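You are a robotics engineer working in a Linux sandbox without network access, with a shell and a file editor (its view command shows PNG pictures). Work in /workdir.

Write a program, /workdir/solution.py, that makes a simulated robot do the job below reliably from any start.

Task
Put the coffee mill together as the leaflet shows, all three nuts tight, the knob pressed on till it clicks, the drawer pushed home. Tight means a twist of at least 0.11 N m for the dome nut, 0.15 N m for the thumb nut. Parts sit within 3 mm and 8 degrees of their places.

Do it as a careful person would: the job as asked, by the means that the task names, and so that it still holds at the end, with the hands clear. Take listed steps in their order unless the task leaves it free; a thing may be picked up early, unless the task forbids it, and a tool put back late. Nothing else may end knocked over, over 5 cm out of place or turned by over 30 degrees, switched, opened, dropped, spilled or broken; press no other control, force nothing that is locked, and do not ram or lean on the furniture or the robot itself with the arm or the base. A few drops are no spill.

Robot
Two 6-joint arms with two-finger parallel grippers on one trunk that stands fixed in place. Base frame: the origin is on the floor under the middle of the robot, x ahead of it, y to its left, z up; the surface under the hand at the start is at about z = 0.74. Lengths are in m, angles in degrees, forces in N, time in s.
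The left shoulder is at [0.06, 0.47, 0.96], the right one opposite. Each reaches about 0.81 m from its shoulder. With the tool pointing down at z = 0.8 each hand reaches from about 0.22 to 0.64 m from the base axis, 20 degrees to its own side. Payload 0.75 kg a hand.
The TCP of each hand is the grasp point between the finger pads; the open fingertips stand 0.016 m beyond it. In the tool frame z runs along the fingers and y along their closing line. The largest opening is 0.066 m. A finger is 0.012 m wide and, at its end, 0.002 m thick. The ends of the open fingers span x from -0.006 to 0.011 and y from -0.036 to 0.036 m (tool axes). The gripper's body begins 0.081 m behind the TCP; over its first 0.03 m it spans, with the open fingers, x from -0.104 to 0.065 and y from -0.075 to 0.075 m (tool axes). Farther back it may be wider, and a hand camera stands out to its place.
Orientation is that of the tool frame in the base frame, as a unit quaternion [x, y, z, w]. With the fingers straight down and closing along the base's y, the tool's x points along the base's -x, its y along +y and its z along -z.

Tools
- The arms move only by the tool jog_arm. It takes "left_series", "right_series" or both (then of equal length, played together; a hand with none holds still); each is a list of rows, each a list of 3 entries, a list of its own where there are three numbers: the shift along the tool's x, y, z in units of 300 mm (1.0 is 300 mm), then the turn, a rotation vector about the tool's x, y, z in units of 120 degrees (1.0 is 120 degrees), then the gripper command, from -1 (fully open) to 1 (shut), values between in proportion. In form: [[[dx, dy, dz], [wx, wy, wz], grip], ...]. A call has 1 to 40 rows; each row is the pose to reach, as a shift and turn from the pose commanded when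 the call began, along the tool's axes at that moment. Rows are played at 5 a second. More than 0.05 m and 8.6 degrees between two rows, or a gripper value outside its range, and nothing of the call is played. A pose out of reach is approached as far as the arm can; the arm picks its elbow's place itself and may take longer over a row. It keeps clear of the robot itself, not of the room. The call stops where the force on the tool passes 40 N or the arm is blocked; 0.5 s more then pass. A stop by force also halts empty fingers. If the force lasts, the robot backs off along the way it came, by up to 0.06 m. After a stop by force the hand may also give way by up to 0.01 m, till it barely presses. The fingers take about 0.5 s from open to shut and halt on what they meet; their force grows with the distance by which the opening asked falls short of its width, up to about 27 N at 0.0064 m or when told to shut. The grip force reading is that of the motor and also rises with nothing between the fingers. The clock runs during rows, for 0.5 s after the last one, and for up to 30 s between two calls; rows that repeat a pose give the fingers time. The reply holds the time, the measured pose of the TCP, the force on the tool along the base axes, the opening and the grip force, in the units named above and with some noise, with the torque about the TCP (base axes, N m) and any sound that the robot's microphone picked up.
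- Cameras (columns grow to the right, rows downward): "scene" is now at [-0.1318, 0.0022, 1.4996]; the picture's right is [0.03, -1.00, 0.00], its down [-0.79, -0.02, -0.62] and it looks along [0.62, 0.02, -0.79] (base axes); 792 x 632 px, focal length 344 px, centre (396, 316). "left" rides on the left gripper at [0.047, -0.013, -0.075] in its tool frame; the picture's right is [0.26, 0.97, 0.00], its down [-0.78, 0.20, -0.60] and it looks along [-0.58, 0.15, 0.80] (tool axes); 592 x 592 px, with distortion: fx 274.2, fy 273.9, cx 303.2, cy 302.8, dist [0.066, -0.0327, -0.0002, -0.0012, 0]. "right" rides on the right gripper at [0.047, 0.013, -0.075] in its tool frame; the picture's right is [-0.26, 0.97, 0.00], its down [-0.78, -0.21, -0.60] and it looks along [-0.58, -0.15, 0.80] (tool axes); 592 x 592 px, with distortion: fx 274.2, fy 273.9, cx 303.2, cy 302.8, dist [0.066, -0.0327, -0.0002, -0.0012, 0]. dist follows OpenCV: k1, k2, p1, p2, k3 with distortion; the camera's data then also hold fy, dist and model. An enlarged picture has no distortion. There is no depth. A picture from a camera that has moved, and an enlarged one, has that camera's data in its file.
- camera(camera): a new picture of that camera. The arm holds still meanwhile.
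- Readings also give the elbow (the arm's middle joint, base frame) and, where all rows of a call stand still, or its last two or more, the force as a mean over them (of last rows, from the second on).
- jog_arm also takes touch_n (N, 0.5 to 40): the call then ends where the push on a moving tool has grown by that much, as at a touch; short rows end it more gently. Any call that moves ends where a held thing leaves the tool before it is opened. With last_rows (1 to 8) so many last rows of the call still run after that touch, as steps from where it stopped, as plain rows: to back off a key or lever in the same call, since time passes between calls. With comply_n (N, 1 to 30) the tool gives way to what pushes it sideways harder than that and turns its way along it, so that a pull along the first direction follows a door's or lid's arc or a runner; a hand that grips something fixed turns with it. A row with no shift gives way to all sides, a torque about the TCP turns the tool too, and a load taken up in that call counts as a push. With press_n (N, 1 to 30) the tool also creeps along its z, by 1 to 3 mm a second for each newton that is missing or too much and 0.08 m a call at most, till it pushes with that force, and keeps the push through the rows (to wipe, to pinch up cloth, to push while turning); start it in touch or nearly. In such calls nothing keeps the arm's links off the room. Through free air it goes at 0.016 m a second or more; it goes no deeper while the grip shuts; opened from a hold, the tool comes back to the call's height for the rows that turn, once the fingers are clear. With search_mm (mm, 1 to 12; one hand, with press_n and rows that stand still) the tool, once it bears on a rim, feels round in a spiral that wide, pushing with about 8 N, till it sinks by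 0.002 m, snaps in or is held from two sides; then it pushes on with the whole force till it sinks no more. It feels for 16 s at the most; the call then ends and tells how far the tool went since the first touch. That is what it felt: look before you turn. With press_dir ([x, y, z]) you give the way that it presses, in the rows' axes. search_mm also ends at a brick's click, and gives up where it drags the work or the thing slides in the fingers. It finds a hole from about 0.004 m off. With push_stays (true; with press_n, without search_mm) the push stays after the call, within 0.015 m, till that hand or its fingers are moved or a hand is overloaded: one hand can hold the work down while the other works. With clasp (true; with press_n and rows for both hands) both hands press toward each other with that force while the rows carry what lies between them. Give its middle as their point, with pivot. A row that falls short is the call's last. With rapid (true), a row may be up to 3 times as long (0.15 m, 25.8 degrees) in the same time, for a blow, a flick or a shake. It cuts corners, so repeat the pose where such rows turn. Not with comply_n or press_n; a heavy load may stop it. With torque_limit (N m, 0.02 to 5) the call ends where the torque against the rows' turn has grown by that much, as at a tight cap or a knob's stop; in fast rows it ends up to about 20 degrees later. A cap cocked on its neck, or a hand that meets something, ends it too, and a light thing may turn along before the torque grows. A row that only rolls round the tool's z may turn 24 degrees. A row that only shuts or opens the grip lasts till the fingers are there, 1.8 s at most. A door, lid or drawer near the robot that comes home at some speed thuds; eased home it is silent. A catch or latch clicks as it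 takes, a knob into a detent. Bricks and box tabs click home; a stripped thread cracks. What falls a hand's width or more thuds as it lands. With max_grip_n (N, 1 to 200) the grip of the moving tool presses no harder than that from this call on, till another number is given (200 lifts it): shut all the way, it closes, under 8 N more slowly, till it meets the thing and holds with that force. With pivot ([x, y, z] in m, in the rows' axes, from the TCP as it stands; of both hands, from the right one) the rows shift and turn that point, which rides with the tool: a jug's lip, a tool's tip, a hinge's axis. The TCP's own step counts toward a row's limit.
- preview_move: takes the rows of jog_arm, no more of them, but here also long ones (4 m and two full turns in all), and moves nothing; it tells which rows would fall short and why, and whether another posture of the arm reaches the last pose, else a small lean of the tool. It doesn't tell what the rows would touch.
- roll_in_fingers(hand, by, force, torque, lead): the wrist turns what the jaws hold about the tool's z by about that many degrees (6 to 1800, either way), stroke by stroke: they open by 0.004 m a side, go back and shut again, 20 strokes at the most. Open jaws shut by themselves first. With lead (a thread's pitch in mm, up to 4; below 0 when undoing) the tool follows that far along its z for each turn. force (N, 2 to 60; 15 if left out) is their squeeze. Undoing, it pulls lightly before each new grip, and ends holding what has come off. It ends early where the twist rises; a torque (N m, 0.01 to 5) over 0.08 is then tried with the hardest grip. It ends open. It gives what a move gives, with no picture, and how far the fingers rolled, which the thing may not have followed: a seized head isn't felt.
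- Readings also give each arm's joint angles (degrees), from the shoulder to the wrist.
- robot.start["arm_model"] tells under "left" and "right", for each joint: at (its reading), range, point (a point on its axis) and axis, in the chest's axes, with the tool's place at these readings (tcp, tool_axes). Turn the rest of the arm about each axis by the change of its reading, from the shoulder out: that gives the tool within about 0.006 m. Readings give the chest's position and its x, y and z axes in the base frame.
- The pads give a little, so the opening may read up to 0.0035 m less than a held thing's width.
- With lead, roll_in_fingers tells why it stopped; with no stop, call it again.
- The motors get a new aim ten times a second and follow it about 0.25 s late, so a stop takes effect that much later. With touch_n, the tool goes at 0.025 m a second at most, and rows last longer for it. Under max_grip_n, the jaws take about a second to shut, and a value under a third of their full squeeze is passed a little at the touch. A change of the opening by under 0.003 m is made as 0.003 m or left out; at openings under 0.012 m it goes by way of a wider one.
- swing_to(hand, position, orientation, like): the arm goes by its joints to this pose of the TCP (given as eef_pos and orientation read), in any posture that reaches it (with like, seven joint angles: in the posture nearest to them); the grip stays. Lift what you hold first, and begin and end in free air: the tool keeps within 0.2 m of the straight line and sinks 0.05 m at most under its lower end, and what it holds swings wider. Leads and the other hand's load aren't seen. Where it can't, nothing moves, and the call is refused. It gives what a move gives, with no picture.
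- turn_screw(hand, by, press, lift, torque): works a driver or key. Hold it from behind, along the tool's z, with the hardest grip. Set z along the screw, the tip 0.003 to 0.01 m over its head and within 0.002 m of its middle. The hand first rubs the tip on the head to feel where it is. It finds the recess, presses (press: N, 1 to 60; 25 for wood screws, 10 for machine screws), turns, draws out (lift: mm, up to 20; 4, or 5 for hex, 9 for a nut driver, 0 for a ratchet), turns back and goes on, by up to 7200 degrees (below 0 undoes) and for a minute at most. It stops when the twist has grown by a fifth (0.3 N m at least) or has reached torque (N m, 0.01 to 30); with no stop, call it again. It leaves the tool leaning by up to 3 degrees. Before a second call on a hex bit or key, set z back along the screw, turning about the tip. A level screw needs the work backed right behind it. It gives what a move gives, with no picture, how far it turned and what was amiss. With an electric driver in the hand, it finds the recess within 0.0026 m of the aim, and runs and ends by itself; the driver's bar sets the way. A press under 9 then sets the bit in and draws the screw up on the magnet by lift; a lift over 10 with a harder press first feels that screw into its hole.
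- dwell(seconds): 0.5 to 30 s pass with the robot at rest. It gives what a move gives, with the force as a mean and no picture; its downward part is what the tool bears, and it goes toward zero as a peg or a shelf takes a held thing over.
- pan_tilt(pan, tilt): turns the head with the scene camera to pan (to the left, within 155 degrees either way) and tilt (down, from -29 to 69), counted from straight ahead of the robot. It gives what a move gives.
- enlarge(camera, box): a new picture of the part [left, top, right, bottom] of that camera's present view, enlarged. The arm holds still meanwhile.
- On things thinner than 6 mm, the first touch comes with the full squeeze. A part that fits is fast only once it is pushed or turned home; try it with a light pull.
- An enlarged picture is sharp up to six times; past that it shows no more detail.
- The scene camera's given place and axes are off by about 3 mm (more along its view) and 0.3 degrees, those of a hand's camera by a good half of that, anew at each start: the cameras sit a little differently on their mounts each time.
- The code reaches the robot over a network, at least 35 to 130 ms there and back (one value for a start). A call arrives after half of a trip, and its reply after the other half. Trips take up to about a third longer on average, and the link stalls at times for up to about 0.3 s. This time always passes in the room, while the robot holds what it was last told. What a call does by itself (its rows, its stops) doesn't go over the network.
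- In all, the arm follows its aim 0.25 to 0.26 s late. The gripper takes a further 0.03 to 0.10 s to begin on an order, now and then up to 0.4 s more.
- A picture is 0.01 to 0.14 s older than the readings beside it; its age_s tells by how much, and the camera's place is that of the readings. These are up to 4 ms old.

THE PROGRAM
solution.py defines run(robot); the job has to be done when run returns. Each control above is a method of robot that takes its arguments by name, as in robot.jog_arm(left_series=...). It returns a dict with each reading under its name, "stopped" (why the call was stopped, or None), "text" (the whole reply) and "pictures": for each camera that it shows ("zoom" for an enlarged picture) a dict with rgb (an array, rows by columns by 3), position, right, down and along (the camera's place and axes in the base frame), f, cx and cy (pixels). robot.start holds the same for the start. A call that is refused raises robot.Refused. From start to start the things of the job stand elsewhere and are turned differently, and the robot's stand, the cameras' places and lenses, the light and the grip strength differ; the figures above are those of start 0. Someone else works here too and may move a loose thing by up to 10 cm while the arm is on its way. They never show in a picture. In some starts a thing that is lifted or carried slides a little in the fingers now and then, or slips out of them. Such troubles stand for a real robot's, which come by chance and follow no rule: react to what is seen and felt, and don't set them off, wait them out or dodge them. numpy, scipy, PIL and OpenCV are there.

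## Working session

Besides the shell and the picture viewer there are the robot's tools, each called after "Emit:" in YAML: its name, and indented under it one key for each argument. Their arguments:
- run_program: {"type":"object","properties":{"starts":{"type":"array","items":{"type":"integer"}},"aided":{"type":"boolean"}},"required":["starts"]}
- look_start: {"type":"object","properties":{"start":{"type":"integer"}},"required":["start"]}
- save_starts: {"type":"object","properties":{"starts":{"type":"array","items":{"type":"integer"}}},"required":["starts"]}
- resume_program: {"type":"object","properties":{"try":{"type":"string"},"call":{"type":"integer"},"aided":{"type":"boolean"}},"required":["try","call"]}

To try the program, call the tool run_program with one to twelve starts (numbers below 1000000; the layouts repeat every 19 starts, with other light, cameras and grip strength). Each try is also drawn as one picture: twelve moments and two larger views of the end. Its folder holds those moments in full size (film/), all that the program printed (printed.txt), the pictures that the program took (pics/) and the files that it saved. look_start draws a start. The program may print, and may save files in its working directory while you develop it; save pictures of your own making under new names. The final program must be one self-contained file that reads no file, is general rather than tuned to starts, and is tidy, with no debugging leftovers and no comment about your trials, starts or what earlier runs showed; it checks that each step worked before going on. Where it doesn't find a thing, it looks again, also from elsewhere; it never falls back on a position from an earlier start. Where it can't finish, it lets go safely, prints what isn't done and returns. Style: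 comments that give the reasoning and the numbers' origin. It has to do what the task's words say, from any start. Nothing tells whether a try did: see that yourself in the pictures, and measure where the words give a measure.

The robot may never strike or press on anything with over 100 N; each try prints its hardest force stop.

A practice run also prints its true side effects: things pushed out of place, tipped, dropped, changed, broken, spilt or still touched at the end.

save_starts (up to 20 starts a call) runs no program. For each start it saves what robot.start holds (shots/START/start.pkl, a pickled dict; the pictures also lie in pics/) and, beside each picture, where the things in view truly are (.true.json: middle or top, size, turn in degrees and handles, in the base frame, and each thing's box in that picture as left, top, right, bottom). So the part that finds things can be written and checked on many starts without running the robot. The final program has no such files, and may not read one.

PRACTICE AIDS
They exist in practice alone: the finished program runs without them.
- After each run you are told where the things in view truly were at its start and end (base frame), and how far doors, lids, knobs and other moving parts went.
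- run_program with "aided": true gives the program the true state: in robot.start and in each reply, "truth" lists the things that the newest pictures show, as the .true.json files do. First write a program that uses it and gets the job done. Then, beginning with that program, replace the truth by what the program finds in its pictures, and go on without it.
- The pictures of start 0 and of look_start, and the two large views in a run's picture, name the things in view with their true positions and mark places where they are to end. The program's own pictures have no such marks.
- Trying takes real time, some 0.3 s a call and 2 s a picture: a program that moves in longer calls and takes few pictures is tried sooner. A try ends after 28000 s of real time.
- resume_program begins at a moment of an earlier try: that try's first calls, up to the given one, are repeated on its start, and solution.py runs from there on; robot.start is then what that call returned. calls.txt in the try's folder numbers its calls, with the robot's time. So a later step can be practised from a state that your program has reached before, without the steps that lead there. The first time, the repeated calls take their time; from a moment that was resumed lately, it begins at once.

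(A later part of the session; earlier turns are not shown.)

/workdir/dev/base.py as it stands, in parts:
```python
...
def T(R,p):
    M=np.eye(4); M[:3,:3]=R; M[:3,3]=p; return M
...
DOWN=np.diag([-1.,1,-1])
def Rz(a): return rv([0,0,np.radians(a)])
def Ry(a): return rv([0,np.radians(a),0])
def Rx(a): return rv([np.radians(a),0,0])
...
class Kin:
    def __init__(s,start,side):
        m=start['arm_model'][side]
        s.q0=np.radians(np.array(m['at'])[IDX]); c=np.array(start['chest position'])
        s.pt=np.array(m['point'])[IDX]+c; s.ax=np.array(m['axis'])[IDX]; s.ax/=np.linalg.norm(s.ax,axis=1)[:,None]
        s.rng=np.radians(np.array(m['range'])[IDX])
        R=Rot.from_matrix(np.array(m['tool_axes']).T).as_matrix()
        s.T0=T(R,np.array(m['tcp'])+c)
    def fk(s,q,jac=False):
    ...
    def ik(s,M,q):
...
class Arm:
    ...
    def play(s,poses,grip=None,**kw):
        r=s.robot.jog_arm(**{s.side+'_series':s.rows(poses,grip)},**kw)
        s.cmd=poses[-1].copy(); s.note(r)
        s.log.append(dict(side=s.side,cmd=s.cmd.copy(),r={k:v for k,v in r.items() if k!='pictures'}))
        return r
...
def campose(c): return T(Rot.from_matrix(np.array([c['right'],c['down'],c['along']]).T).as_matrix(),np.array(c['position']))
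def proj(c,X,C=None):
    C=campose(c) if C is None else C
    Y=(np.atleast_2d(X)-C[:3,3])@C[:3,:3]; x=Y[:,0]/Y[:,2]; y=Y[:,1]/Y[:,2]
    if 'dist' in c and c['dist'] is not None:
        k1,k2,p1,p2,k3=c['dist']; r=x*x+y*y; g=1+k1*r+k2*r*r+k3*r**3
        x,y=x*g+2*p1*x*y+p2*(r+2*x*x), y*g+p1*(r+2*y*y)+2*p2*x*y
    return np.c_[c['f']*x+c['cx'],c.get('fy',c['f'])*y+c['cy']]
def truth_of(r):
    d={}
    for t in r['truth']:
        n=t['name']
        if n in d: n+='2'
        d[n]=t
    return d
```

Emit:
run_program:
  starts: [0]
  aided: true

```text
start 0: the program ran to its end; ended at 20 s after 28 calls; force stops 0; side effects: none; picture: runs/005_start0/film.png
truly, at the start (base frame, m): mill case middle [0.414, 0.022, 0.786], turned -87.0 degrees; cone burr middle [0.498, 0.165, 0.796], turned 35.0 degrees; ring burr middle [0.309, 0.328, 0.751], turned 58.0 degrees; bean hopper middle [0.627, -0.275, 0.759], turned -20.0 degrees; shaft bush middle [0.598, 0.236, 0.749], turned 125.0 degrees; burr spring middle [0.45, 0.328, 0.748], turned -17.0 degrees; thrust collar middle [0.415, -0.384, 0.744], turned -62.0 degrees; mill crank middle [0.352, -0.258, 0.752], turned -51.0 degrees; grounds drawer middle [0.344, 0.219, 0.76], turned -8.0 degrees; thumb nut middle [0.413, 0.407, 0.751], turned 20.0 degrees; dome nut middle [0.357, -0.137, 0.748], turned 158.0 degrees; crank knob middle [0.459, -0.146, 0.753], turned -41.0 degrees; parts block middle [0.5, 0.39, 0.752], turned -90.0 degrees
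truly, at the end (base frame, m): mill case middle [0.414, 0.022, 0.786], turned -87.0 degrees; cone burr middle [0.498, 0.165, 0.796], turned 35.0 degrees; ring burr middle [0.309, 0.328, 0.751], turned 58.0 degrees; bean hopper middle [0.627, -0.275, 0.759], turned -20.0 degrees; shaft bush middle [0.598, 0.236, 0.749], turned 125.0 degrees; burr spring middle [0.45, 0.328, 0.748], turned -17.0 degrees; thrust collar middle [0.415, -0.384, 0.744], turned -62.0 degrees; mill crank middle [0.352, -0.258, 0.752], turned -51.0 degrees; grounds drawer middle [0.344, 0.219, 0.76], turned -8.0 degrees; thumb nut middle [0.413, 0.407, 0.751], turned 20.0 degrees; thumb nut middle [0.526, -0.028, 0.751], turned 21.0 degrees; dome nut middle [0.357, -0.137, 0.748], turned 158.0 degrees; crank knob middle [0.459, -0.146, 0.753], turned -41.0 degrees; coffee mill leaflet middle [0.791, 0.051, 0.873], turned -91.0 degrees; parts block middle [0.5, 0.39, 0.752], turned -90.0 degrees
[ 50.  65.  13.  -0. 109.  -1.]
[]
[50. 25. 85.  1. 53. -2.]
[]
[ 33.  12. 114.   3.  23.  -4.]
[]
```

```bash
cd /workdir && cat > dev/mont.py <<'EOF'
import sys,pickle
from PIL import Image, ImageDraw
def mont(ims,out,cols=3,size=None,tags=None,rot=False):
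    ims=[Image.fromarray(i) if not isinstance(i,Image.Image) else i for i in ims]
    if rot: ims=[i.rotate(180) for i in ims]
    w,h=(size,size) if size else ims[0].size
    W=Image.new('RGB',(cols*w,((len(ims)+cols-1)//cols)*h))
    for i,im in enumerate(ims):
        im=im.copy()
        if size: 
            k=size/max(im.size); im=im.resize((int(im.size[0]*k),int(im.size[1]*k)),Image.LANCZOS)
        if tags: ImageDraw.Draw(im).text((3,3),str(tags[i]),fill=(255,0,255))
        W.paste(im,((i%cols)*w,(i//cols)*h))
    W.save(out)
EOF
python3 - <<'EOF'
import sys; sys.path.insert(0,'/workdir/dev')
from mont import *
log,pics=pickle.load(open('/workdir/runs/005_start0/e.pkl','rb'))
print([p['tag'] for p in pics])
mont([pics[i]['c']['rgb'] for i in [1,3,4,6,7,8]],'/workdir/dev/m0.png')
mont([p['c']['rgb'] for p in pics[10:]],'/workdir/dev/m1.png',rot=True)
EOF
```

```text
['case1', 'case1_z', 'case2', 'case2_z', 'case2_z', 'cone', 'cone_z', 'cone_z', 'cone_z', 'leaf', 'leaf_z', 'leaf_z', 'leaf_z', 'leaf_z', 'leaf_z', 'leaf_z']
```

View /workdir/dev/m0.png

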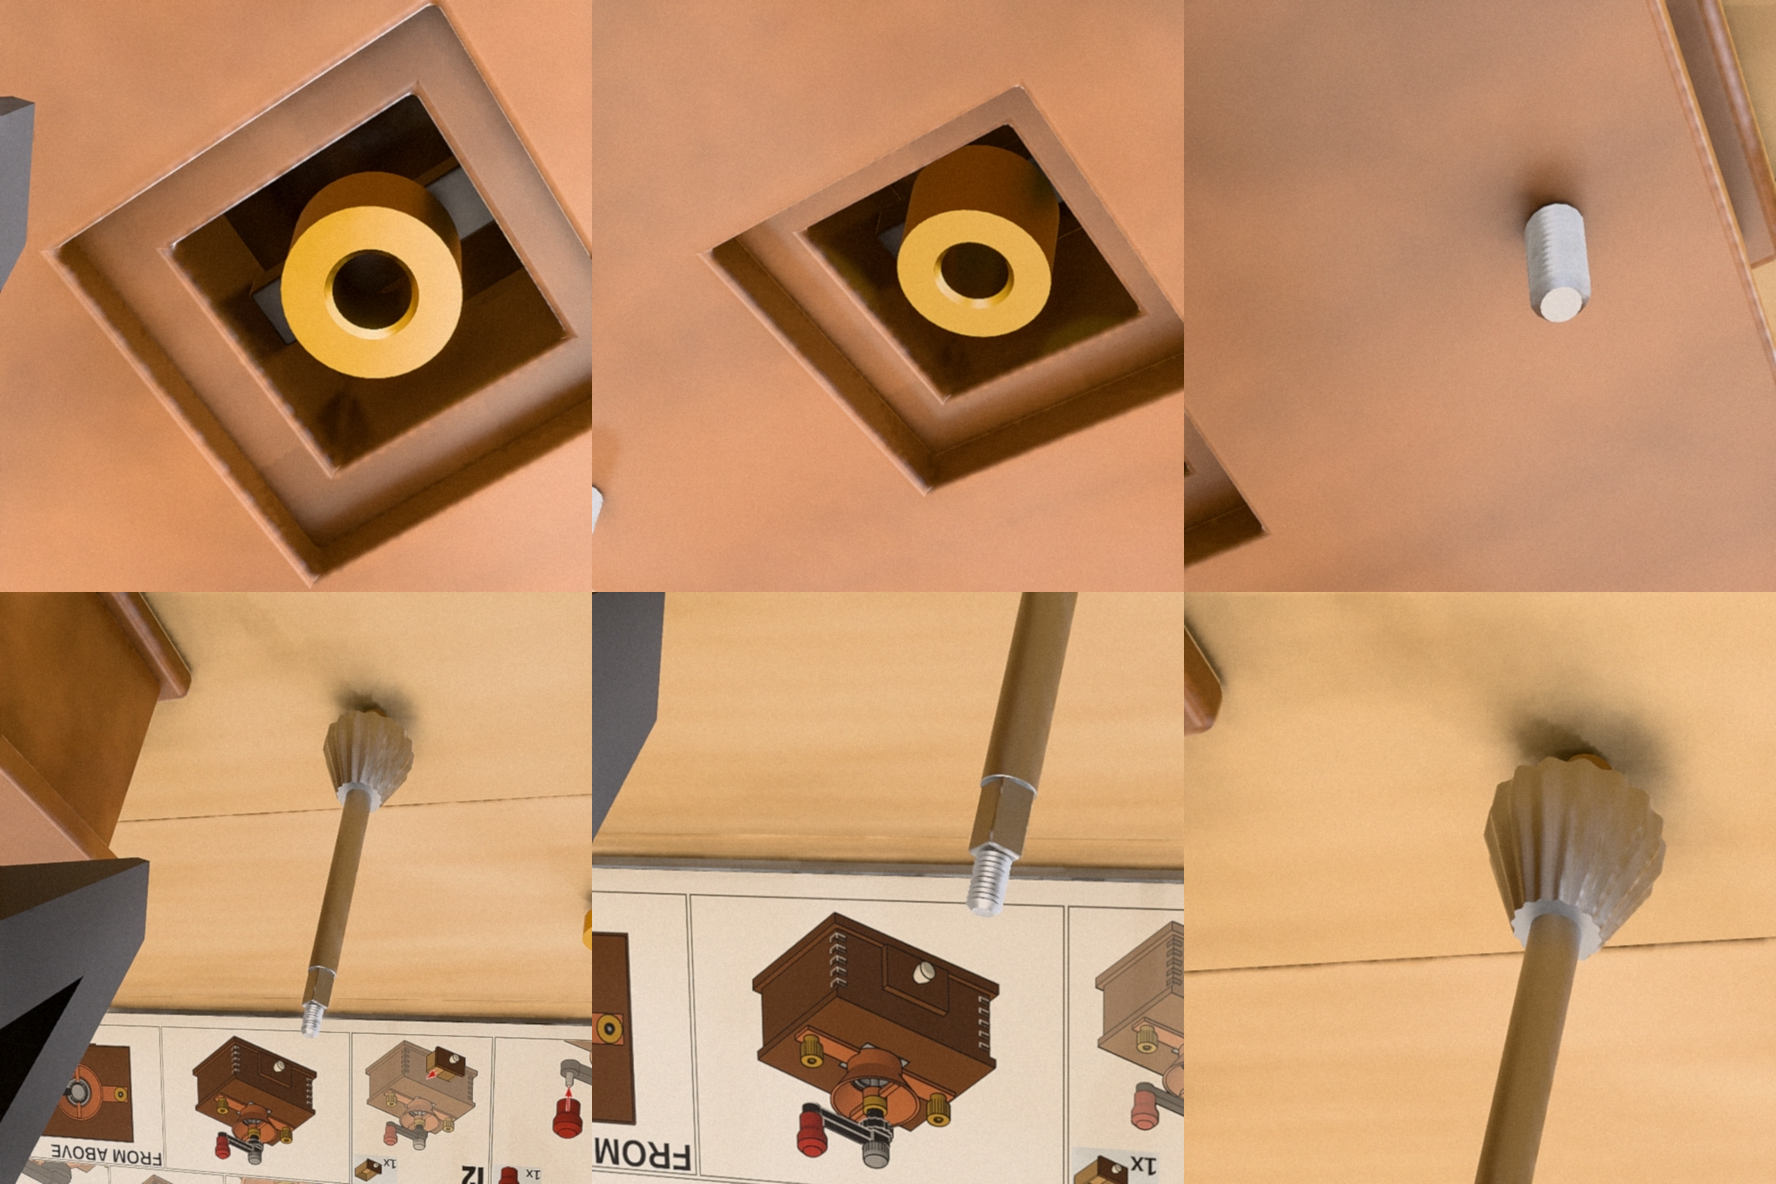

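View /workdir/dev/m1.png

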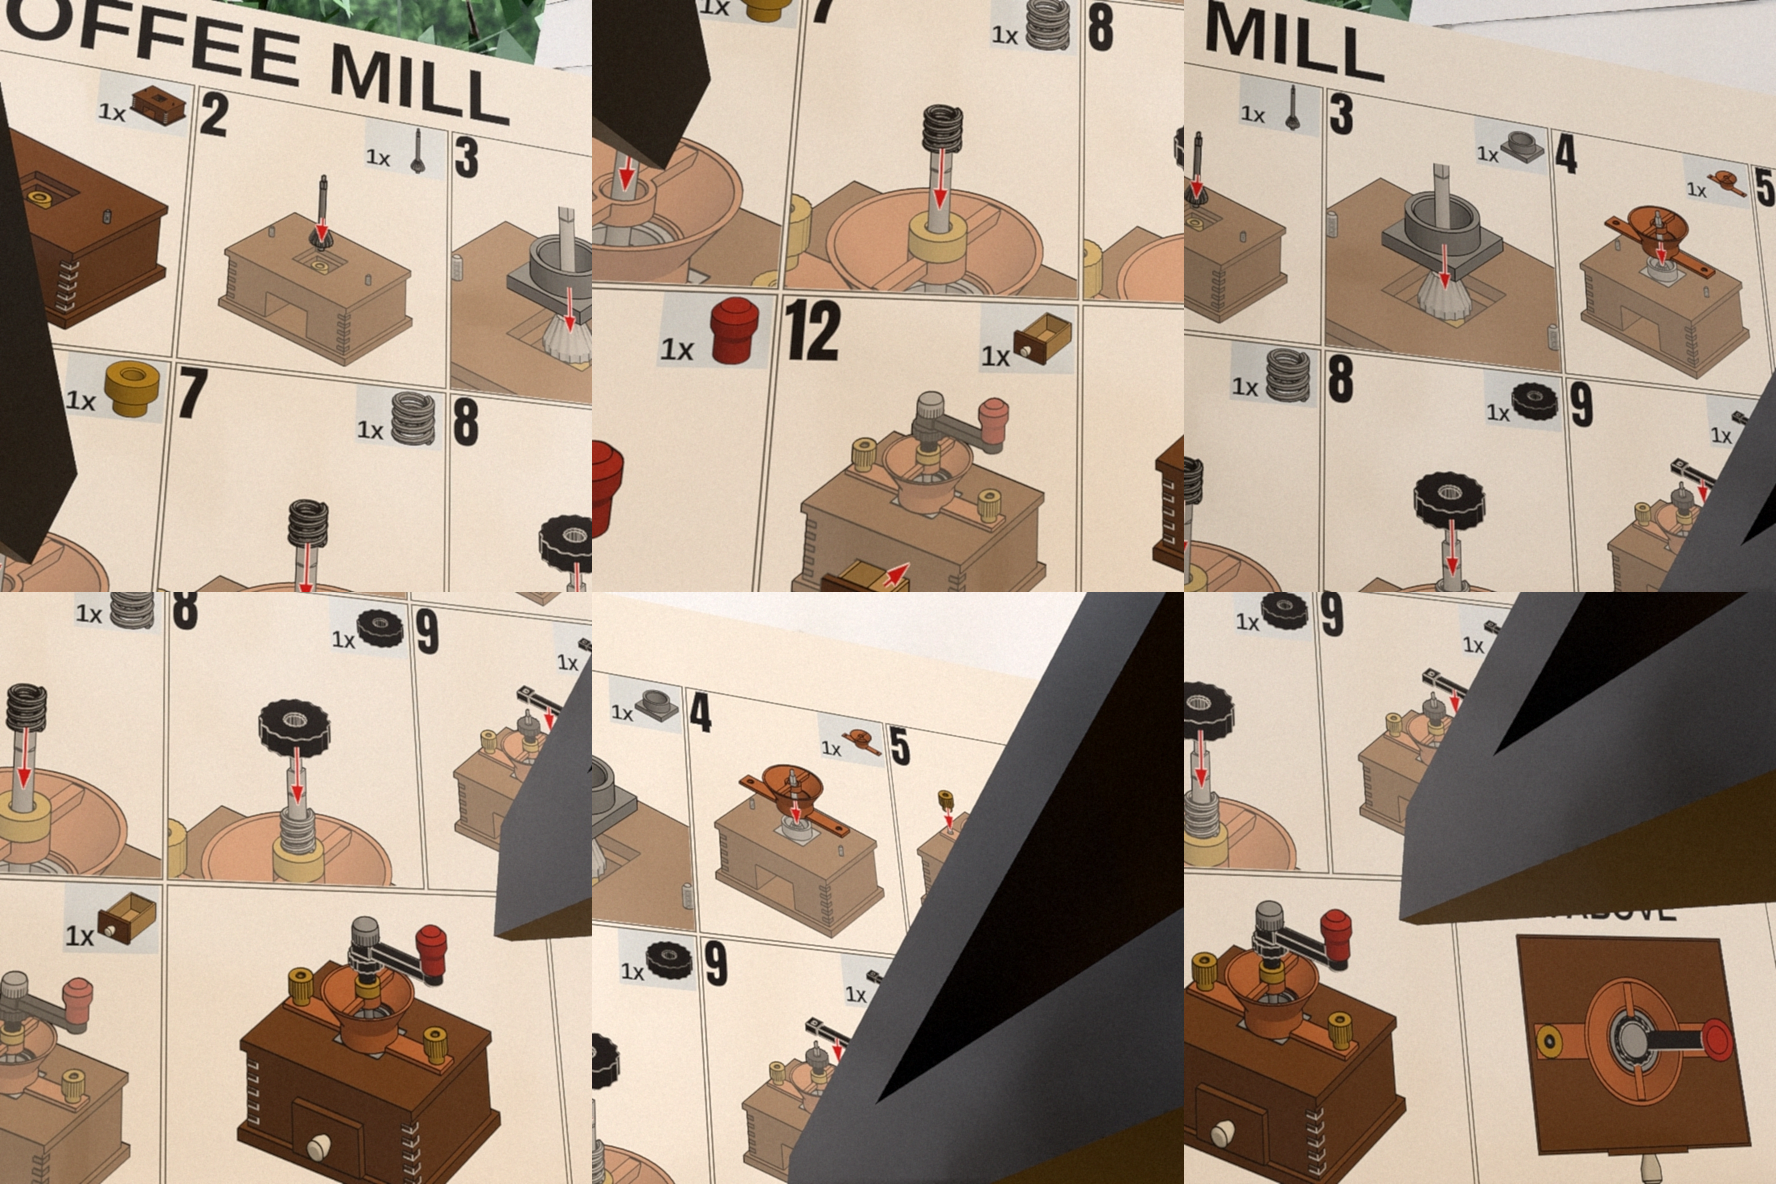

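```bash
cd /workdir && cat > src/a_geom.py <<'EOF'
import cv2
import numpy as np
from scipy.optimize import least_squares
from scipy.spatial import ConvexHull
from scipy.spatial.transform import Rotation

MM = 0.001
DEG = np.pi / 180
UP = np.array([0.0, 0.0, 1.0])


# ---------------------------------------------------------------- geometry

def rot(vector):
    """Rotation matrix of a rotation vector."""
    return cv2.Rodrigues(np.asarray(vector, float))[0]


def rotvec(matrix):
    return Rotation.from_matrix(matrix[:3, :3]).as_rotvec()


def pose(rotation=None, position=(0, 0, 0)):
    out = np.eye(4)
    if rotation is not None:
        out[:3, :3] = rotation[:3, :3]
    out[:3, 3] = position
    return out


def shift(x=0.0, y=0.0, z=0.0):
    return pose(None, (x, y, z))


def spin(x=0.0, y=0.0, z=0.0):
    return pose(rot((x, y, z)))


def twist(six):
    """Pose from three shifts and a rotation vector."""
    return pose(rot(six[3:6]), six[:3])


def inv(p):
    return pose(p[:3, :3].T, -p[:3, :3].T @ p[:3, 3])


def carry(p, points):
    return np.asarray(points) @ p[:3, :3].T + p[:3, 3]


def nudged(p, six):
    """The pose shifted, and turned about its own origin, along the base axes."""
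    return pose(rot(six[3:6]) @ p[:3, :3], p[:3, 3] + six[:3])


def offset(a, b):
    """The six numbers that nudge pose a into pose b."""
    return np.r_[b[:3, 3] - a[:3, 3], rotvec(b[:3, :3] @ a[:3, :3].T)]


def norm(v):
    return float(np.linalg.norm(v))


def unit(v):
    return np.asarray(v, float) / max(norm(v), 1e-12)


def wrap(angle, period=2 * np.pi):
    return (angle + period / 2) % period - period / 2


def yaw_of(p):
    return float(np.arctan2(p[1, 0], p[0, 0]))


def standing(x, y, z, yaw=0.0):
    return shift(x, y, z) @ spin(z=yaw)
EOF
cat > src/c_vision.py <<'EOF'


# ---------------------------------------------------------------- shapes

class Shape:
    """Wire model of a thing: its edges, and convex solids that tell what it hides.

    The builders take millimetres; everything is kept in metres."""

    def __init__(self, step=1.0):
        self.step = step
        self.points = np.zeros((0, 3))
        self.tangents = np.zeros((0, 3))
        self.frusta = []
        self.solids = []
        self.corners = np.zeros((0, 3))

    def _add(self, points, tangents):
        self.points = np.vstack([self.points, points * MM])
        self.tangents = np.vstack([self.tangents, tangents])
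        return self

    def line(self, a, b):
        a, b = np.array(a, float), np.array(b, float)
        n = max(2, int(norm(b - a) / self.step))
        t = (np.arange(n)[:, None] + 0.5) / n
        return self._add(a + t * (b - a), np.tile(unit(b - a), (n, 1)))

    def loop(self, corners):
        for a, b in zip(corners, corners[1:] + corners[:1]):
            self.line(a, b)
        return self

    def rectangle(self, x0, x1, y0, y1, z):
        return self.loop([(x0, y0, z), (x1, y0, z), (x1, y1, z), (x0, y1, z)])

    def circle(self, radius, z, at=(0, 0)):
        a = np.linspace(0, 2 * np.pi, max(16, int(2 * np.pi * radius / self.step)), endpoint=False)
        ring = np.c_[at[0] + radius * np.cos(a), at[1] + radius * np.sin(a), np.full_like(a, z)]
        return self._add(ring, np.c_[-np.sin(a), np.cos(a), 0 * a])

    def solid(self, corners):
        corners = np.array(corners, float) * MM
        self.solids.append(np.unique(ConvexHull(corners).equations.round(6), axis=0))
        self.corners = np.vstack([self.corners, corners])
        return self

    def block(self, x0, x1, y0, y1, z0, z1):
        return self.solid([(x, y, z) for x in (x0, x1) for y in (y0, y1) for z in (z0, z1)])

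    def box(self, x0, x1, y0, y1, z0, z1):
        self.rectangle(x0, x1, y0, y1, z0).rectangle(x0, x1, y0, y1, z1)
        for x in (x0, x1):
            for y in (y0, y1):
                self.line((x, y, z0), (x, y, z1))
        return self.block(x0, x1, y0, y1, z0, z1)

    def drum(self, r0, z0, r1, z1, at=(0, 0), rims=(True, True)):
        """A cylinder or a cut cone about a line along z."""
        for radius, z, drawn in ((r0, z0, rims[0]), (r1, z1, rims[1])):
            if drawn:
                self.circle(radius, z, at)
        self.frusta.append(np.array([r0, z0, r1, z1, *at]) * MM)
        a = np.linspace(0, 2 * np.pi, 20, endpoint=False)
        return self.solid([(at[0] + r * np.cos(t), at[1] + r * np.sin(t), z)
                           for r, z in ((r0, z0), (r1, z1)) for t in a])

    def outline(self, eye):
        """Points and tangents of the edges, with the flanks of round parts as seen from eye."""
        points, tangents = [self.points], [self.tangents]
        for r0, z0, r1, z1, x, y in self.frusta:
            dx, dy = eye[0] - x, eye[1] - y
            cosine = (r0 + (r1 - r0) * (eye[2] - z0) / (z1 - z0)) / max(np.hypot(dx, dy), 1e-9)
            if abs(cosine) < 1:
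                n = max(2, int((z1 - z0) / (self.step * MM)))
                t = (np.arange(n)[:, None] + 0.5) / n
                for a in np.arctan2(dy, dx) + np.array([-1, 1]) * np.arccos(cosine):
                    low = np.array([x + r0 * np.cos(a), y + r0 * np.sin(a), z0])
                    high = np.array([x + r1 * np.cos(a), y + r1 * np.sin(a), z1])
                    points.append(low + t * (high - low))
                    tangents.append(np.tile(unit(high - low), (n, 1)))
        return np.vstack(points), np.vstack(tangents)

    def hides(self, eye, points, margin=-0.15 * MM):
        """Which points lie behind one of the solids, grown by margin, as seen from eye."""
        hidden = np.zeros(len(points), bool)
        for planes in self.solids:
            outside = planes[:, :3] @ eye + planes[:, 3] - margin
            rate = (points - eye) @ planes[:, :3].T
            t = -outside / np.where(np.abs(rate) < 1e-12, 1e-12, rate)
            enter = np.where(rate < 0, t, 0).max(1)
            leave = np.where(rate >= 0, t, 1).min(1)
            hidden |= enter < np.minimum(leave, 1)
        return hidden


# ---------------------------------------------------------------- pictures

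class Picture:
    """A picture without distortion, with the camera's pose as it was given."""

    def __init__(self, data):
        self.rgb = np.ascontiguousarray(data["rgb"])
        self.f, self.centre = data["f"], np.array([data["cx"], data["cy"]], float)
        if data.get("dist") is not None:
            lens = np.array([[self.f, 0, self.centre[0]], [0, data["fy"], self.centre[1]], [0, 0, 1]])
            ideal = np.array([[self.f, 0, self.centre[0]], [0, self.f, self.centre[1]], [0, 0, 1]])
            self.rgb = cv2.undistort(self.rgb, lens, np.array(data["dist"]), None, ideal)
        # The given centre counts from the picture's corner, array indices from the first pixel's middle.
        self.centre = self.centre - 0.5
        axes = np.array([data["right"], data["down"], data["along"]]).T
        self.given = pose(Rotation.from_matrix(axes).as_matrix(), data["position"])
        self.size = np.array(self.rgb.shape[1::-1])
        self._slopes = self._maps = None

    def pixels(self, points):
        """Pixels of points that are given in the camera's frame."""
        return self.f * points[..., :2] / np.maximum(points[..., 2:], 1e-3) + self.centre

    def rays(self, pixels):
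        flat = (np.asarray(pixels, float) - self.centre) / self.f
        return np.concatenate([flat, np.ones_like(flat[..., :1])], -1)

    def slopes(self):
        """Colour gradients along x and y, in units of the picture's grain."""
        if self._slopes is None:
            # A logarithm makes an edge in the shade count like one in the light.
            smooth = np.log(cv2.GaussianBlur(self.rgb.astype(np.float32), (0, 0), 1.0) + 25)
            grey = smooth.mean(2, keepdims=True)
            smooth = grey + 1.5 * (smooth - grey)
            gx, gy = cv2.Scharr(smooth, -1, 1, 0) / 32, cv2.Scharr(smooth, -1, 0, 1) / 32
            grain = max(np.median(np.sqrt((gx ** 2 + gy ** 2).sum(2))), 0.004)
            self._slopes = gx / grain, gy / grain
        return self._slopes

    def edge_maps(self, blur):
        """For eight directions, how surely an edge with that normal runs near each pixel."""
        if self._maps is None:
            gx, gy = self.slopes()
            across = [np.sqrt(((gx * np.cos(a) + gy * np.sin(a)) ** 2).sum(2))
                      for a in np.arange(8, dtype=np.float32) * np.pi / 8]
            net = [np.maximum(across[k] - 1.2 * across[(k + 4) % 8] - 0.7, 0) for k in range(8)]
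            self._maps = {0: np.array([n / (n + 3) for n in net], np.float32)}
        if blur not in self._maps:
            disc = cv2.getStructuringElement(cv2.MORPH_ELLIPSE, (2 * (blur // 2) + 1,) * 2)
            self._maps[blur] = np.array([cv2.GaussianBlur(cv2.dilate(m, disc), (0, 0), blur / 2)
                                         for m in self._maps[0]])
        return self._maps[blur]

    def profiles(self, pixels, normals, reach):
        """Edge strength along each normal, in half pixels from -reach to reach."""
        along = np.arange(-reach, reach + 0.25, 0.5)
        tangents = normals[:, ::-1] * [-1, 1]
        total = 0
        for side in (-2, 0, 2):
            at = (pixels + side * tangents)[:, None] + along[None, :, None] * normals[:, None]
            at = at.astype(np.float32)
            gx, gy = (cv2.remap(g, at[..., 0], at[..., 1], cv2.INTER_LINEAR) for g in self.slopes())
            total = total + gx * normals[:, None, :1] + gy * normals[:, None, 1:]
        return along, np.sqrt((total ** 2).sum(2)) / 3


# ---------------------------------------------------------------- fitting

class Sight:
    """One shape in one picture. place(x) gives the shape's pose in the camera's frame for the
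    unknowns x; screens lists (shape, place, margin) of the things that may hide it."""

    def __init__(self, picture, shape, place, screens=(), most=400):
        self.picture, self.shape, self.place, self.screens, self.most = picture, shape, place, screens, most
        self.support = 0.0

    def sample(self, x):
        """Choose the edge points that are in view for the unknowns x."""
        here = self.place(x)
        eye = inv(here)[:3, 3]
        points, tangents = self.shape.outline(eye)
        seen = carry(here, points)
        pixels = self.picture.pixels(seen)
        keep = (seen[:, 2] > 0.02) & (pixels > 4).all(1) & (pixels < self.picture.size - 5).all(1)
        keep[keep] = ~self.shape.hides(eye, points[keep])
        for shape, place, margin in self.screens:
            back = inv(place(x))
            keep[keep] = ~shape.hides(back[:3, 3], carry(back, seen[keep]), margin)
        index = np.flatnonzero(keep)
        # Points closer than 3 px tell the same thing twice.
        length = np.linalg.norm(self.picture.pixels(carry(here, points[index] + tangents[index] * MM))
                                - pixels[index], axis=1) * self.shape.step
        spacing = max(3.0, length.sum() / self.most)
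        count = np.floor(np.cumsum(np.minimum(length / spacing, 1)) + 1e-6)
        index = index[np.diff(count, prepend=0) > 0]
        self.points, self.tangents = points[index], tangents[index]

    def linearise(self, x, spread):
        """Pixels, normals, and the pixels' change for one spread of each unknown."""
        here = self.place(x)
        pixels = self.picture.pixels(carry(here, self.points))
        along = self.picture.pixels(carry(here, self.points + self.tangents * 1e-4)) - pixels
        normals = along[:, ::-1] * [1, -1] / (np.linalg.norm(along, axis=1, keepdims=True) + 1e-12)
        rates = [self.picture.pixels(carry(self.place(x + 0.01 * step), self.points)) - pixels
                 for step in np.diag(spread)]
        return pixels, normals, np.stack(rates, -1) * 100


def search(sights, x, spread, tries=3000):
    """Coarse fit: draw guesses around x, keep those whose edges meet the picture's, draw closer."""
    rng = np.random.default_rng(0)
    parts = []
    for sight in sights:
        most, sight.most = sight.most, 150
        sight.sample(x)
        sight.most = most
        if len(sight.points):
            pixels, normals, rates = sight.linearise(x, spread)
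            bins = np.round(np.arctan2(normals[:, 1], normals[:, 0]) / (np.pi / 8)).astype(int) % 8
            parts.append((sight.picture, pixels, bins, rates.astype(np.float32)))
    if not parts:
        return x
    moment = sum(np.einsum("nik,nil->kl", r, r) for *_, r in parts) / sum(len(r) for *_, r in parts)
    guesses = rng.normal(size=(tries, len(x))) * 1.2
    first = np.sqrt(np.trace(moment)) / 5
    for blur in [b for b in (16, 8, 4) if b <= 1.5 * first] + [2, 2, 0]:
        score = -0.004 * (guesses ** 2).sum(1)
        for picture, pixels, bins, rates in parts:
            at = np.rint(pixels + np.einsum("nik,gk->gni", rates, guesses.astype(np.float32))).astype(int)
            at = np.clip(at, 0, picture.size - 1)
            score += picture.edge_maps(blur)[bins, at[..., 1], at[..., 0]].sum(1) / sum(len(p[1]) for p in parts)
        best = guesses[np.argsort(-score)[:tries // 30]]
        # New guesses move the edges by about half the blur, and far more in ways that hardly move them.
        scatter = np.linalg.inv(moment * len(x) / max(blur * 0.7, 1.2) ** 2 + np.eye(len(x)) * 4)
        guesses = np.repeat(best, 30, 0)
        guesses[np.arange(len(guesses)) % 30 > 0] += rng.multivariate_normal(
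            np.zeros(len(x)), scatter, len(best) * 29, method="cholesky")
    return x + best[0] * spread


def refine(sights, x, spread, prior=None, reaches=(5, 4, 3, 2, 2, 1.5)):
    """Fine fit: pull each edge point to the likeliest edge on its normal, by robust least squares.
    Returns the unknowns and their covariance, and leaves in each sight the share of its
    points that found an edge."""
    prior = np.zeros(len(x)) if prior is None else prior
    for reach in reaches:
        matrix, vector = np.eye(len(x)), (prior - x) / spread
        for sight in sights:
            sight.sample(x)
            sight.support = 0.0
            if len(sight.points) < 4:
                continue
            pixels, normals, rates = sight.linearise(x, spread)
            along, strength = sight.picture.profiles(pixels, normals, 2 * reach)
            left, middle, right = strength[:, :-2], strength[:, 1:-1], strength[:, 2:]
            merit = np.where((middle >= left) & (middle > right), np.maximum(middle - 1.2, 0), 0)
            merit = merit / (merit + 3) * np.exp(-0.5 * (along[1:-1] / reach) ** 2)
            pick = (np.arange(len(merit)), merit.argmax(1))
            bend = np.minimum(left[pick] - 2 * middle[pick] + right[pick], -1e-6)
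            error = along[1:-1][pick[1]] + np.clip(0.25 * (left[pick] - right[pick]) / bend, -0.3, 0.3)
            weight = merit[pick] / (1 + (2 * error / reach) ** 2)
            sight.support = float(np.mean((merit[pick] > 0.15) & (np.abs(error) < 2)))
            sight.found = pixels + error[:, None] * normals, weight
            # Neighbours err alike, so a point counts as a measure good to only about 3 px.
            rows = np.einsum("ni,nik->nk", normals, rates) / 3
            matrix += rows.T @ (rows * weight[:, None])
            vector += rows.T @ (weight * error / 3)
        x = x + np.linalg.solve(matrix, vector) * spread
    return x, np.linalg.inv(matrix) * np.outer(spread, spread)


def fit(sights, spread):
    spread = np.asarray(spread, float)
    return refine(sights, search(sights, np.zeros(len(spread)), spread), spread)
EOF
cat > dev/viz.py <<'EOF'
import sys,pickle,time
sys.path.insert(0,'/workdir/dev')
from mont import mont
for f in ['a_geom','c_vision']: exec(open(f'/workdir/src/{f}.py').read())
np.set_printoptions(precision=4, suppress=True, linewidth=200)
def draw(sights,x,im=None,k=1,col=(0,255,0)):
    im=cv2.resize(sights[0].picture.rgb,None,fx=k,fy=k,interpolation=cv2.INTER_CUBIC) if im is None else im
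    for s in sights:
        s.sample(x)
        for u in s.picture.pixels(carry(s.place(x),s.points)):
            v=np.rint((u+0.5)*k-0.5).astype(int); im[max(v[1],0):v[1]+1+(k>1),max(v[0],0):v[0]+1+(k>1)]=col
    return im
EOF
cat > dev/e4.py <<'EOF'
def run(robot):
    log=[]; pics=[]
    tr=truth_of(robot.start)
    arms={s:Arm(robot,s,log) for s in ['left','right']}
    rng=np.random.default_rng(1)
    X=np.array(tr['mill case']['centre'])
    def keep(r,k,tag,side): pics.append(dict(tag=tag,side=side,c=r['pictures'][k],r={k:v for k,v in r.items() if k!='pictures'},cmd=arms[side].cmd.copy() if side in arms else None))
    def jgo(a,M):
        q0=a.kin.ik(a.cmd,a.q); q1=a.kin.ik(M,q0)
        n=int(np.ceil(np.abs(q1-q0).max()/np.radians(3)))+1
        L=[a.kin.fk(q0+(q1-q0)*k/n) for k in range(1,n+1)]
        for i in range(0,len(L),40):
            r=a.play(L[i:i+40]); t=[x for x in r['text'].split('\n') if 'reach' in x or 'lean' in x or 'stopped' in x]
            if t: print(t)
    park={'left':T(Rz(-5)@DOWN,[0.4,0.44,1.05]),'right':T(Rz(5)@DOWN,[0.4,-0.42,1.05])}
    for s in arms: jgo(arms[s],park[s])
    r=robot.camera(camera='scene'); keep(r,'scene','scene','scene'); u=proj(r['pictures']['scene'],X)[0]
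    keep(robot.enlarge(camera='scene',box=[int(u[0]-66),int(u[1]-53),int(u[0]+66),int(u[1]+53)]),'zoom','scene_z','scene')
    for side in arms:
        a=arms[side]; sg=1 if side=='left' else -1
        camT=inv(Arm(robot,side,[]).pose)@campose(robot.start['pictures'][side])
        n=0
        while n<22:
            p=np.r_[X[:2]+rng.uniform(-0.17,0.17,2)+[-0.03,0.05*sg],rng.uniform(0.89,1.03)]
            az=np.degrees(np.arctan2(p[1]-0.47*sg,p[0]-0.06))
            R=Rz(az)@Ry(rng.uniform(-35,10) if n%2 else 0)@Rx(rng.uniform(-15,15) if n%2 else 0)@Rz(rng.uniform(-140,140))@DOWN
            M=T(R,p); q=a.kin.ik(M,a.kin.ik(T(Rz(az)@DOWN,p),a.kin.ik(park[side],a.kin.q0)))
            if np.abs(a.kin.fk(q)-M).max()>1e-4 or (q<a.kin.rng[:,0]+0.15).any() or (q>a.kin.rng[:,1]-0.15).any() or q[1]<-0.2 or q[4]<0.5 or p[0]>0.58: continue
            Y=(inv(M@camT)@np.r_[X,1])[:3]; u=Y[:2]/Y[2]*274+303
            if Y[2]<0.1 or np.abs(u-[303,210]).max()>130: continue
            q0=a.kin.ik(a.cmd,a.q); m=int(np.ceil(np.abs(q-q0).max()/np.radians(4)))+1
            L=[a.kin.fk(q0+(q-q0)*k/m) for k in range(1,m+1)]
            if min(l[2,3] for l in L)<0.88: continue
            for i in range(0,len(L),40):
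                r=a.play(L[i:i+40]); t=[x for x in r['text'].split('\n') if 'reach' in x or 'lean' in x or 'stopped' in x]
                if t: print(t)
            keep(robot.camera(camera=side),side,'p',side); n+=1
        q=a.kin.ik(park[side],a.kin.q0); q0=a.kin.ik(a.cmd,a.q); m=40
        a.play([a.kin.fk(q0+(q-q0)*k/m) for k in range(1,m+1)])
    pickle.dump((robot.start,log,pics),open('e.pkl','wb'))
EOF
cat dev/base.py dev/e4.py > solution.py
```

```text
(no output)
```

Emit:
run_program:
  starts: [0,2,7]
  aided: true

```text
start 0: the program ran to its end; ended at 269 s after 98 calls; force stops 0; side effects: none; picture: runs/006_start0/film.png
truly, at the start (base frame, m): mill case middle [0.414, 0.022, 0.786], turned -87.0 degrees; cone burr middle [0.498, 0.165, 0.796], turned 35.0 degrees; ring burr middle [0.309, 0.328, 0.751], turned 58.0 degrees; bean hopper middle [0.627, -0.275, 0.759], turned -20.0 degrees; shaft bush middle [0.598, 0.236, 0.749], turned 125.0 degrees; burr spring middle [0.45, 0.328, 0.748], turned -17.0 degrees; thrust collar middle [0.415, -0.384, 0.744], turned -62.0 degrees; mill crank middle [0.352, -0.258, 0.752], turned -51.0 degrees; grounds drawer middle [0.344, 0.219, 0.76], turned -8.0 degrees; thumb nut middle [0.413, 0.407, 0.751], turned 20.0 degrees; dome nut middle [0.357, -0.137, 0.748], turned 158.0 degrees; crank knob middle [0.459, -0.146, 0.753], turned -41.0 degrees; parts block middle [0.5, 0.39, 0.752], turned -90.0 degrees
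truly, at the end (base frame, m): mill case middle [0.414, 0.022, 0.786], turned -87.0 degrees; cone burr middle [0.498, 0.165, 0.796], turned 35.0 degrees; ring burr middle [0.309, 0.328, 0.751], turned 58.0 degrees; bean hopper middle [0.627, -0.275, 0.759], turned -20.0 degrees; shaft bush middle [0.598, 0.236, 0.749], turned 125.0 degrees; burr spring middle [0.45, 0.328, 0.748], turned -17.0 degrees; thrust collar middle [0.415, -0.384, 0.744], turned -62.0 degrees; mill crank middle [0.352, -0.258, 0.752], turned -51.0 degrees; grounds drawer middle [0.344, 0.219, 0.76], turned -8.0 degrees; thumb nut middle [0.413, 0.407, 0.751], turned 20.0 degrees; thumb nut middle [0.526, -0.028, 0.751], turned 21.0 degrees; dome nut middle [0.357, -0.137, 0.748], turned 158.0 degrees; crank knob middle [0.459, -0.146, 0.753], turned -41.0 degrees; parts block middle [0.5, 0.39, 0.752], turned -90.0 degrees

start 2: the program ran to its end; ended at 275 s after 101 calls; force stops 0; side effects: none; picture: runs/006_start2/film.png
truly, at the start (base frame, m): mill case middle [0.476, 0.104, 0.786], turned 176.0 degrees; cone burr middle [0.322, 0.41, 0.796], turned -38.0 degrees; ring burr middle [0.354, 0.294, 0.751], turned 177.0 degrees; bean hopper middle [0.486, -0.097, 0.759], turned -128.0 degrees; shaft bush middle [0.429, 0.287, 0.749], turned 62.0 degrees; burr spring middle [0.518, 0.536, 0.748], turned -86.0 degrees; thrust collar middle [0.325, -0.024, 0.744], turned -98.0 degrees; mill crank middle [0.353, -0.105, 0.752], turned 95.0 degrees; grounds drawer middle [0.528, 0.291, 0.76], turned -117.0 degrees; thumb nut middle [0.309, 0.145, 0.751], turned 129.0 degrees; thumb nut middle [0.635, -0.141, 0.751], turned 122.0 degrees; dome nut middle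 [0.427, -0.228, 0.748], turned -169.0 degrees; crank knob middle [0.319, -0.308, 0.753], turned 131.0 degrees
truly, at the end (base frame, m): mill case middle [0.476, 0.104, 0.786], turned 176.0 degrees; cone burr middle [0.322, 0.41, 0.796], turned -38.0 degrees; ring burr middle [0.354, 0.294, 0.751], turned 177.0 degrees; bean hopper middle [0.486, -0.097, 0.759], turned -128.0 degrees; shaft bush middle [0.429, 0.287, 0.749], turned 62.0 degrees; burr spring middle [0.518, 0.536, 0.748], turned -86.0 degrees; thrust collar middle [0.325, -0.024, 0.744], turned -98.0 degrees; mill crank middle [0.353, -0.105, 0.752], turned 95.0 degrees; grounds drawer middle [0.528, 0.291, 0.76], turned -117.0 degrees; thumb nut middle [0.309, 0.145, 0.751], turned 129.0 degrees; thumb nut middle [0.635, -0.141, 0.751], turned 122.0 degrees; dome nut middle [0.427, -0.228, 0.748], turned -169.0 degrees; crank knob middle [0.319, -0.308, 0.753], turned 131.0 degrees; parts block middle [0.5, 0.44, 0.752], turned -90.0 degrees

start 7: the program ran to its end; ended at 295 s after 102 calls; force stops 0; side effects: none; picture: runs/006_start7/film.png
truly, at the start (base frame, m): mill case middle [0.454, 0.121, 0.786], turned 82.0 degrees; cone burr middle [0.55, 0.282, 0.796], turned 103.0 degrees; ring burr middle [0.319, 0.145, 0.751], turned 41.0 degrees; bean hopper middle [0.463, -0.198, 0.759], turned -4.0 degrees; shaft bush middle [0.532, 0.409, 0.749], turned 149.0 degrees; burr spring middle [0.534, 0.478, 0.748], turned -67.0 degrees; thrust collar middle [0.334, -0.103, 0.744], turned -149.0 degrees; mill crank middle [0.407, -0.336, 0.752], turned 141.0 degrees; grounds drawer middle [0.448, 0.287, 0.76], turned -95.0 degrees; thumb nut middle [0.321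, 0.056, 0.751], turned 74.0 degrees; thumb nut middle [0.325, 0.259, 0.751], turned -63.0 degrees; dome nut middle [0.53, -0.288, 0.748], turned -44.0 degrees; crank knob middle [0.507, -0.054, 0.753], turned 54.0 degrees; coffee mill leaflet middle [0.727, 0.095, 0.873], turned -78.0 degrees
truly, at the end (base frame, m): mill case middle [0.454, 0.121, 0.786], turned 82.0 degrees; cone burr middle [0.55, 0.282, 0.796], turned 103.0 degrees; ring burr middle [0.319, 0.145, 0.751], turned 41.0 degrees; bean hopper middle [0.463, -0.198, 0.759], turned -4.0 degrees; shaft bush middle [0.532, 0.409, 0.749], turned 149.0 degrees; burr spring middle [0.534, 0.478, 0.748], turned -67.0 degrees; thrust collar middle [0.334, -0.103, 0.744], turned -149.0 degrees; mill crank middle [0.407, -0.336, 0.752], turned 141.0 degrees; grounds drawer middle [0.448, 0.287, 0.76], turned -95.0 degrees; thumb nut middle [0.321, 0.056, 0.751], turned 74.0 degrees; thumb nut middle [0.325, 0.259, 0.751], turned -63.0 degrees; dome nut middle [0.53, -0.288, 0.748], turned -44.0 degrees; crank knob middle [0.507, -0.054, 0.753], turned 54.0 degrees; parts block middle [0.45, 0.44, 0.752], turned -90.0 degrees
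```

```bash
cd /workdir && cat > dev/f1.py <<'EOF'
exec(open('/workdir/dev/viz.py').read())
P0=dict(tx=86,ty=66,tz=80,tb=72,rec=23.75,rd=72,inn=16,bz=70,br=10,bh=4.8,bx=88,by=68,bt=8,wx=82,wy=62,ow=29,oz=43,sz=93,sx=70)
def make_case(p):
    s=Shape(1.5); g=lambda k:p[k]
    s.box(-g('tx'),g('tx'),-g('ty'),g('ty'),g('tb'),g('tb')+0.01); s.solids=[]; s.points=s.points[:0]; s.tangents=s.tangents[:0]
    tx,ty,r,n=g('tx'),g('ty'),g('rec'),g('inn')
    s.rectangle(-tx,tx,-ty,ty,g('tz')).rectangle(-tx,tx,-ty,ty,g('tb')).rectangle(-r,r,-r,r,g('tz')).rectangle(-n,n,-n,n,g('rd'))
    s.block(-tx,-r,-ty,ty,g('tb'),g('tz')).block(r,tx,-ty,ty,g('tb'),g('tz')).block(-r-1,r+1,-ty,-r,g('tb'),g('tz')).block(-r-1,r+1,r,ty,g('tb'),g('tz'))
    s.circle(g('br'),g('bz'))
    s.block(-g('wx'),g('wx'),-g('wy'),g('wy'),g('bt'),g('bz')-1)
    for x in (-1,1):
        s.block(min(x*n,x*g('wx')),max(x*n,x*g('wx')),-g('wy'),g('wy'),g('bz')-2,g('rd'))
        s.block(-g('wx'),g('wx'),min(x*n,x*g('wy')),max(x*n,x*g('wy')),g('bz')-2,g('rd'))
        s.drum(3,g('tz'),3,g('sz')-1,at=(x*g('sx'),0),rims=(True,False)); s.circle(2.1,g('sz'),(x*g('sx'),0))
        for y in (-1,1): s.line((x*g('wx'),y*g('wy'),g('bt')),(x*g('wx'),y*g('wy'),g('tb')))
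    s.rectangle(-g('bx'),g('bx'),-g('by'),g('by'),g('bt')).rectangle(-g('bx'),g('bx'),-g('by'),g('by'),0.5).block(-g('bx'),g('bx'),-g('by'),g('by'),0,g('bt'))
    o=g('ow'); s.loop([(-o,-g('wy'),g('bt')),(-o,-g('wy'),g('oz')),(o,-g('wy'),g('oz')),(o,-g('wy'),g('bt'))])
    return s
def fingers():
    s=Shape()
    for y in (-1,1):
        s.solid([(x,y*v,16) for x in (-6,6) for v in (33,36)]+[(x,y*v,-60) for x in (-30,30) for v in (33,55)])
    return s
def tool_of(r,side): return pose(Rotation.from_quat(r[side+'_orientation']).as_matrix(),r[side+'_eef_pos'])
if __name__=='__main__':
    case=make_case(P0); F=fingers()
    out={}
    for st in [0,2,7]:
        start,log,pics=pickle.load(open(f'/workdir/runs/006_start{st}/e.pkl','rb'))
        t=[t for t in start['truth'] if t['name']=='mill case'][0]
        W=standing(*t['centre'][:2],0.74,t['yaw']*DEG)
        ims=[];res=[]
        for p in pics[1:]:
            pic=Picture(p['c']); t0=time.time()
            if p['side']=='scene':
                s=Sight(pic,case,lambda x:inv(pic.given)@nudged(W,np.r_[x[:3],0,0,x[3]])); sp=[.006,.006,.003,.02]
                x,cov=fit([s],sp); print('scene',x,s.support); ims.append(draw([s],x)); continue
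            tool=tool_of(p['r'],p['side']); mount=inv(tool)@pic.given
            s=Sight(pic,case,lambda x:inv(nudged(tool,x)@mount)@W,[(F,lambda x:inv(mount),0.002)])
            x,cov=fit([s],[.006]*3+[.05]*3)
            print(p['side'],(x[:3]*1000).round(1),(x[3:]/DEG).round(2),round(s.support,2),(np.sqrt(np.diag(cov))*[1000,1000,1000,57,57,57]).round(2),round(time.time()-t0,1),p['r'][p['side']+'_joint angles']) if st==0 else 0
            ims.append(draw([s],x)); res.append((p,x,s.support))
        out[st]=(W,res)
        if st==0: mont(ims[:12],'/workdir/dev/m0.png',4,450)
    pickle.dump(out,open('/workdir/dev/f1.pkl','wb'))
EOF
python3 dev/f1.py | sed 's/  */ /g'
```

```text
scene [ 0.0073 -0.0009 0. 0.0043] 0.81Traceback (most recent call last):
  File "/workdir/dev/f1.py", line 38, in <module>
    tool=tool_of(p['r'],p['side']); mount=inv(tool)@pic.given
  File "/workdir/dev/f1.py", line 24, in tool_of
    def tool_of(r,side): return pose(Rotation.from_quat(r[side+'_orientation']).as_matrix(),r[side+'_eef_pos'])
                                                        ~^^^^^^^^^^^^^^^^^^^^^
KeyError: 'left_orientation'
```

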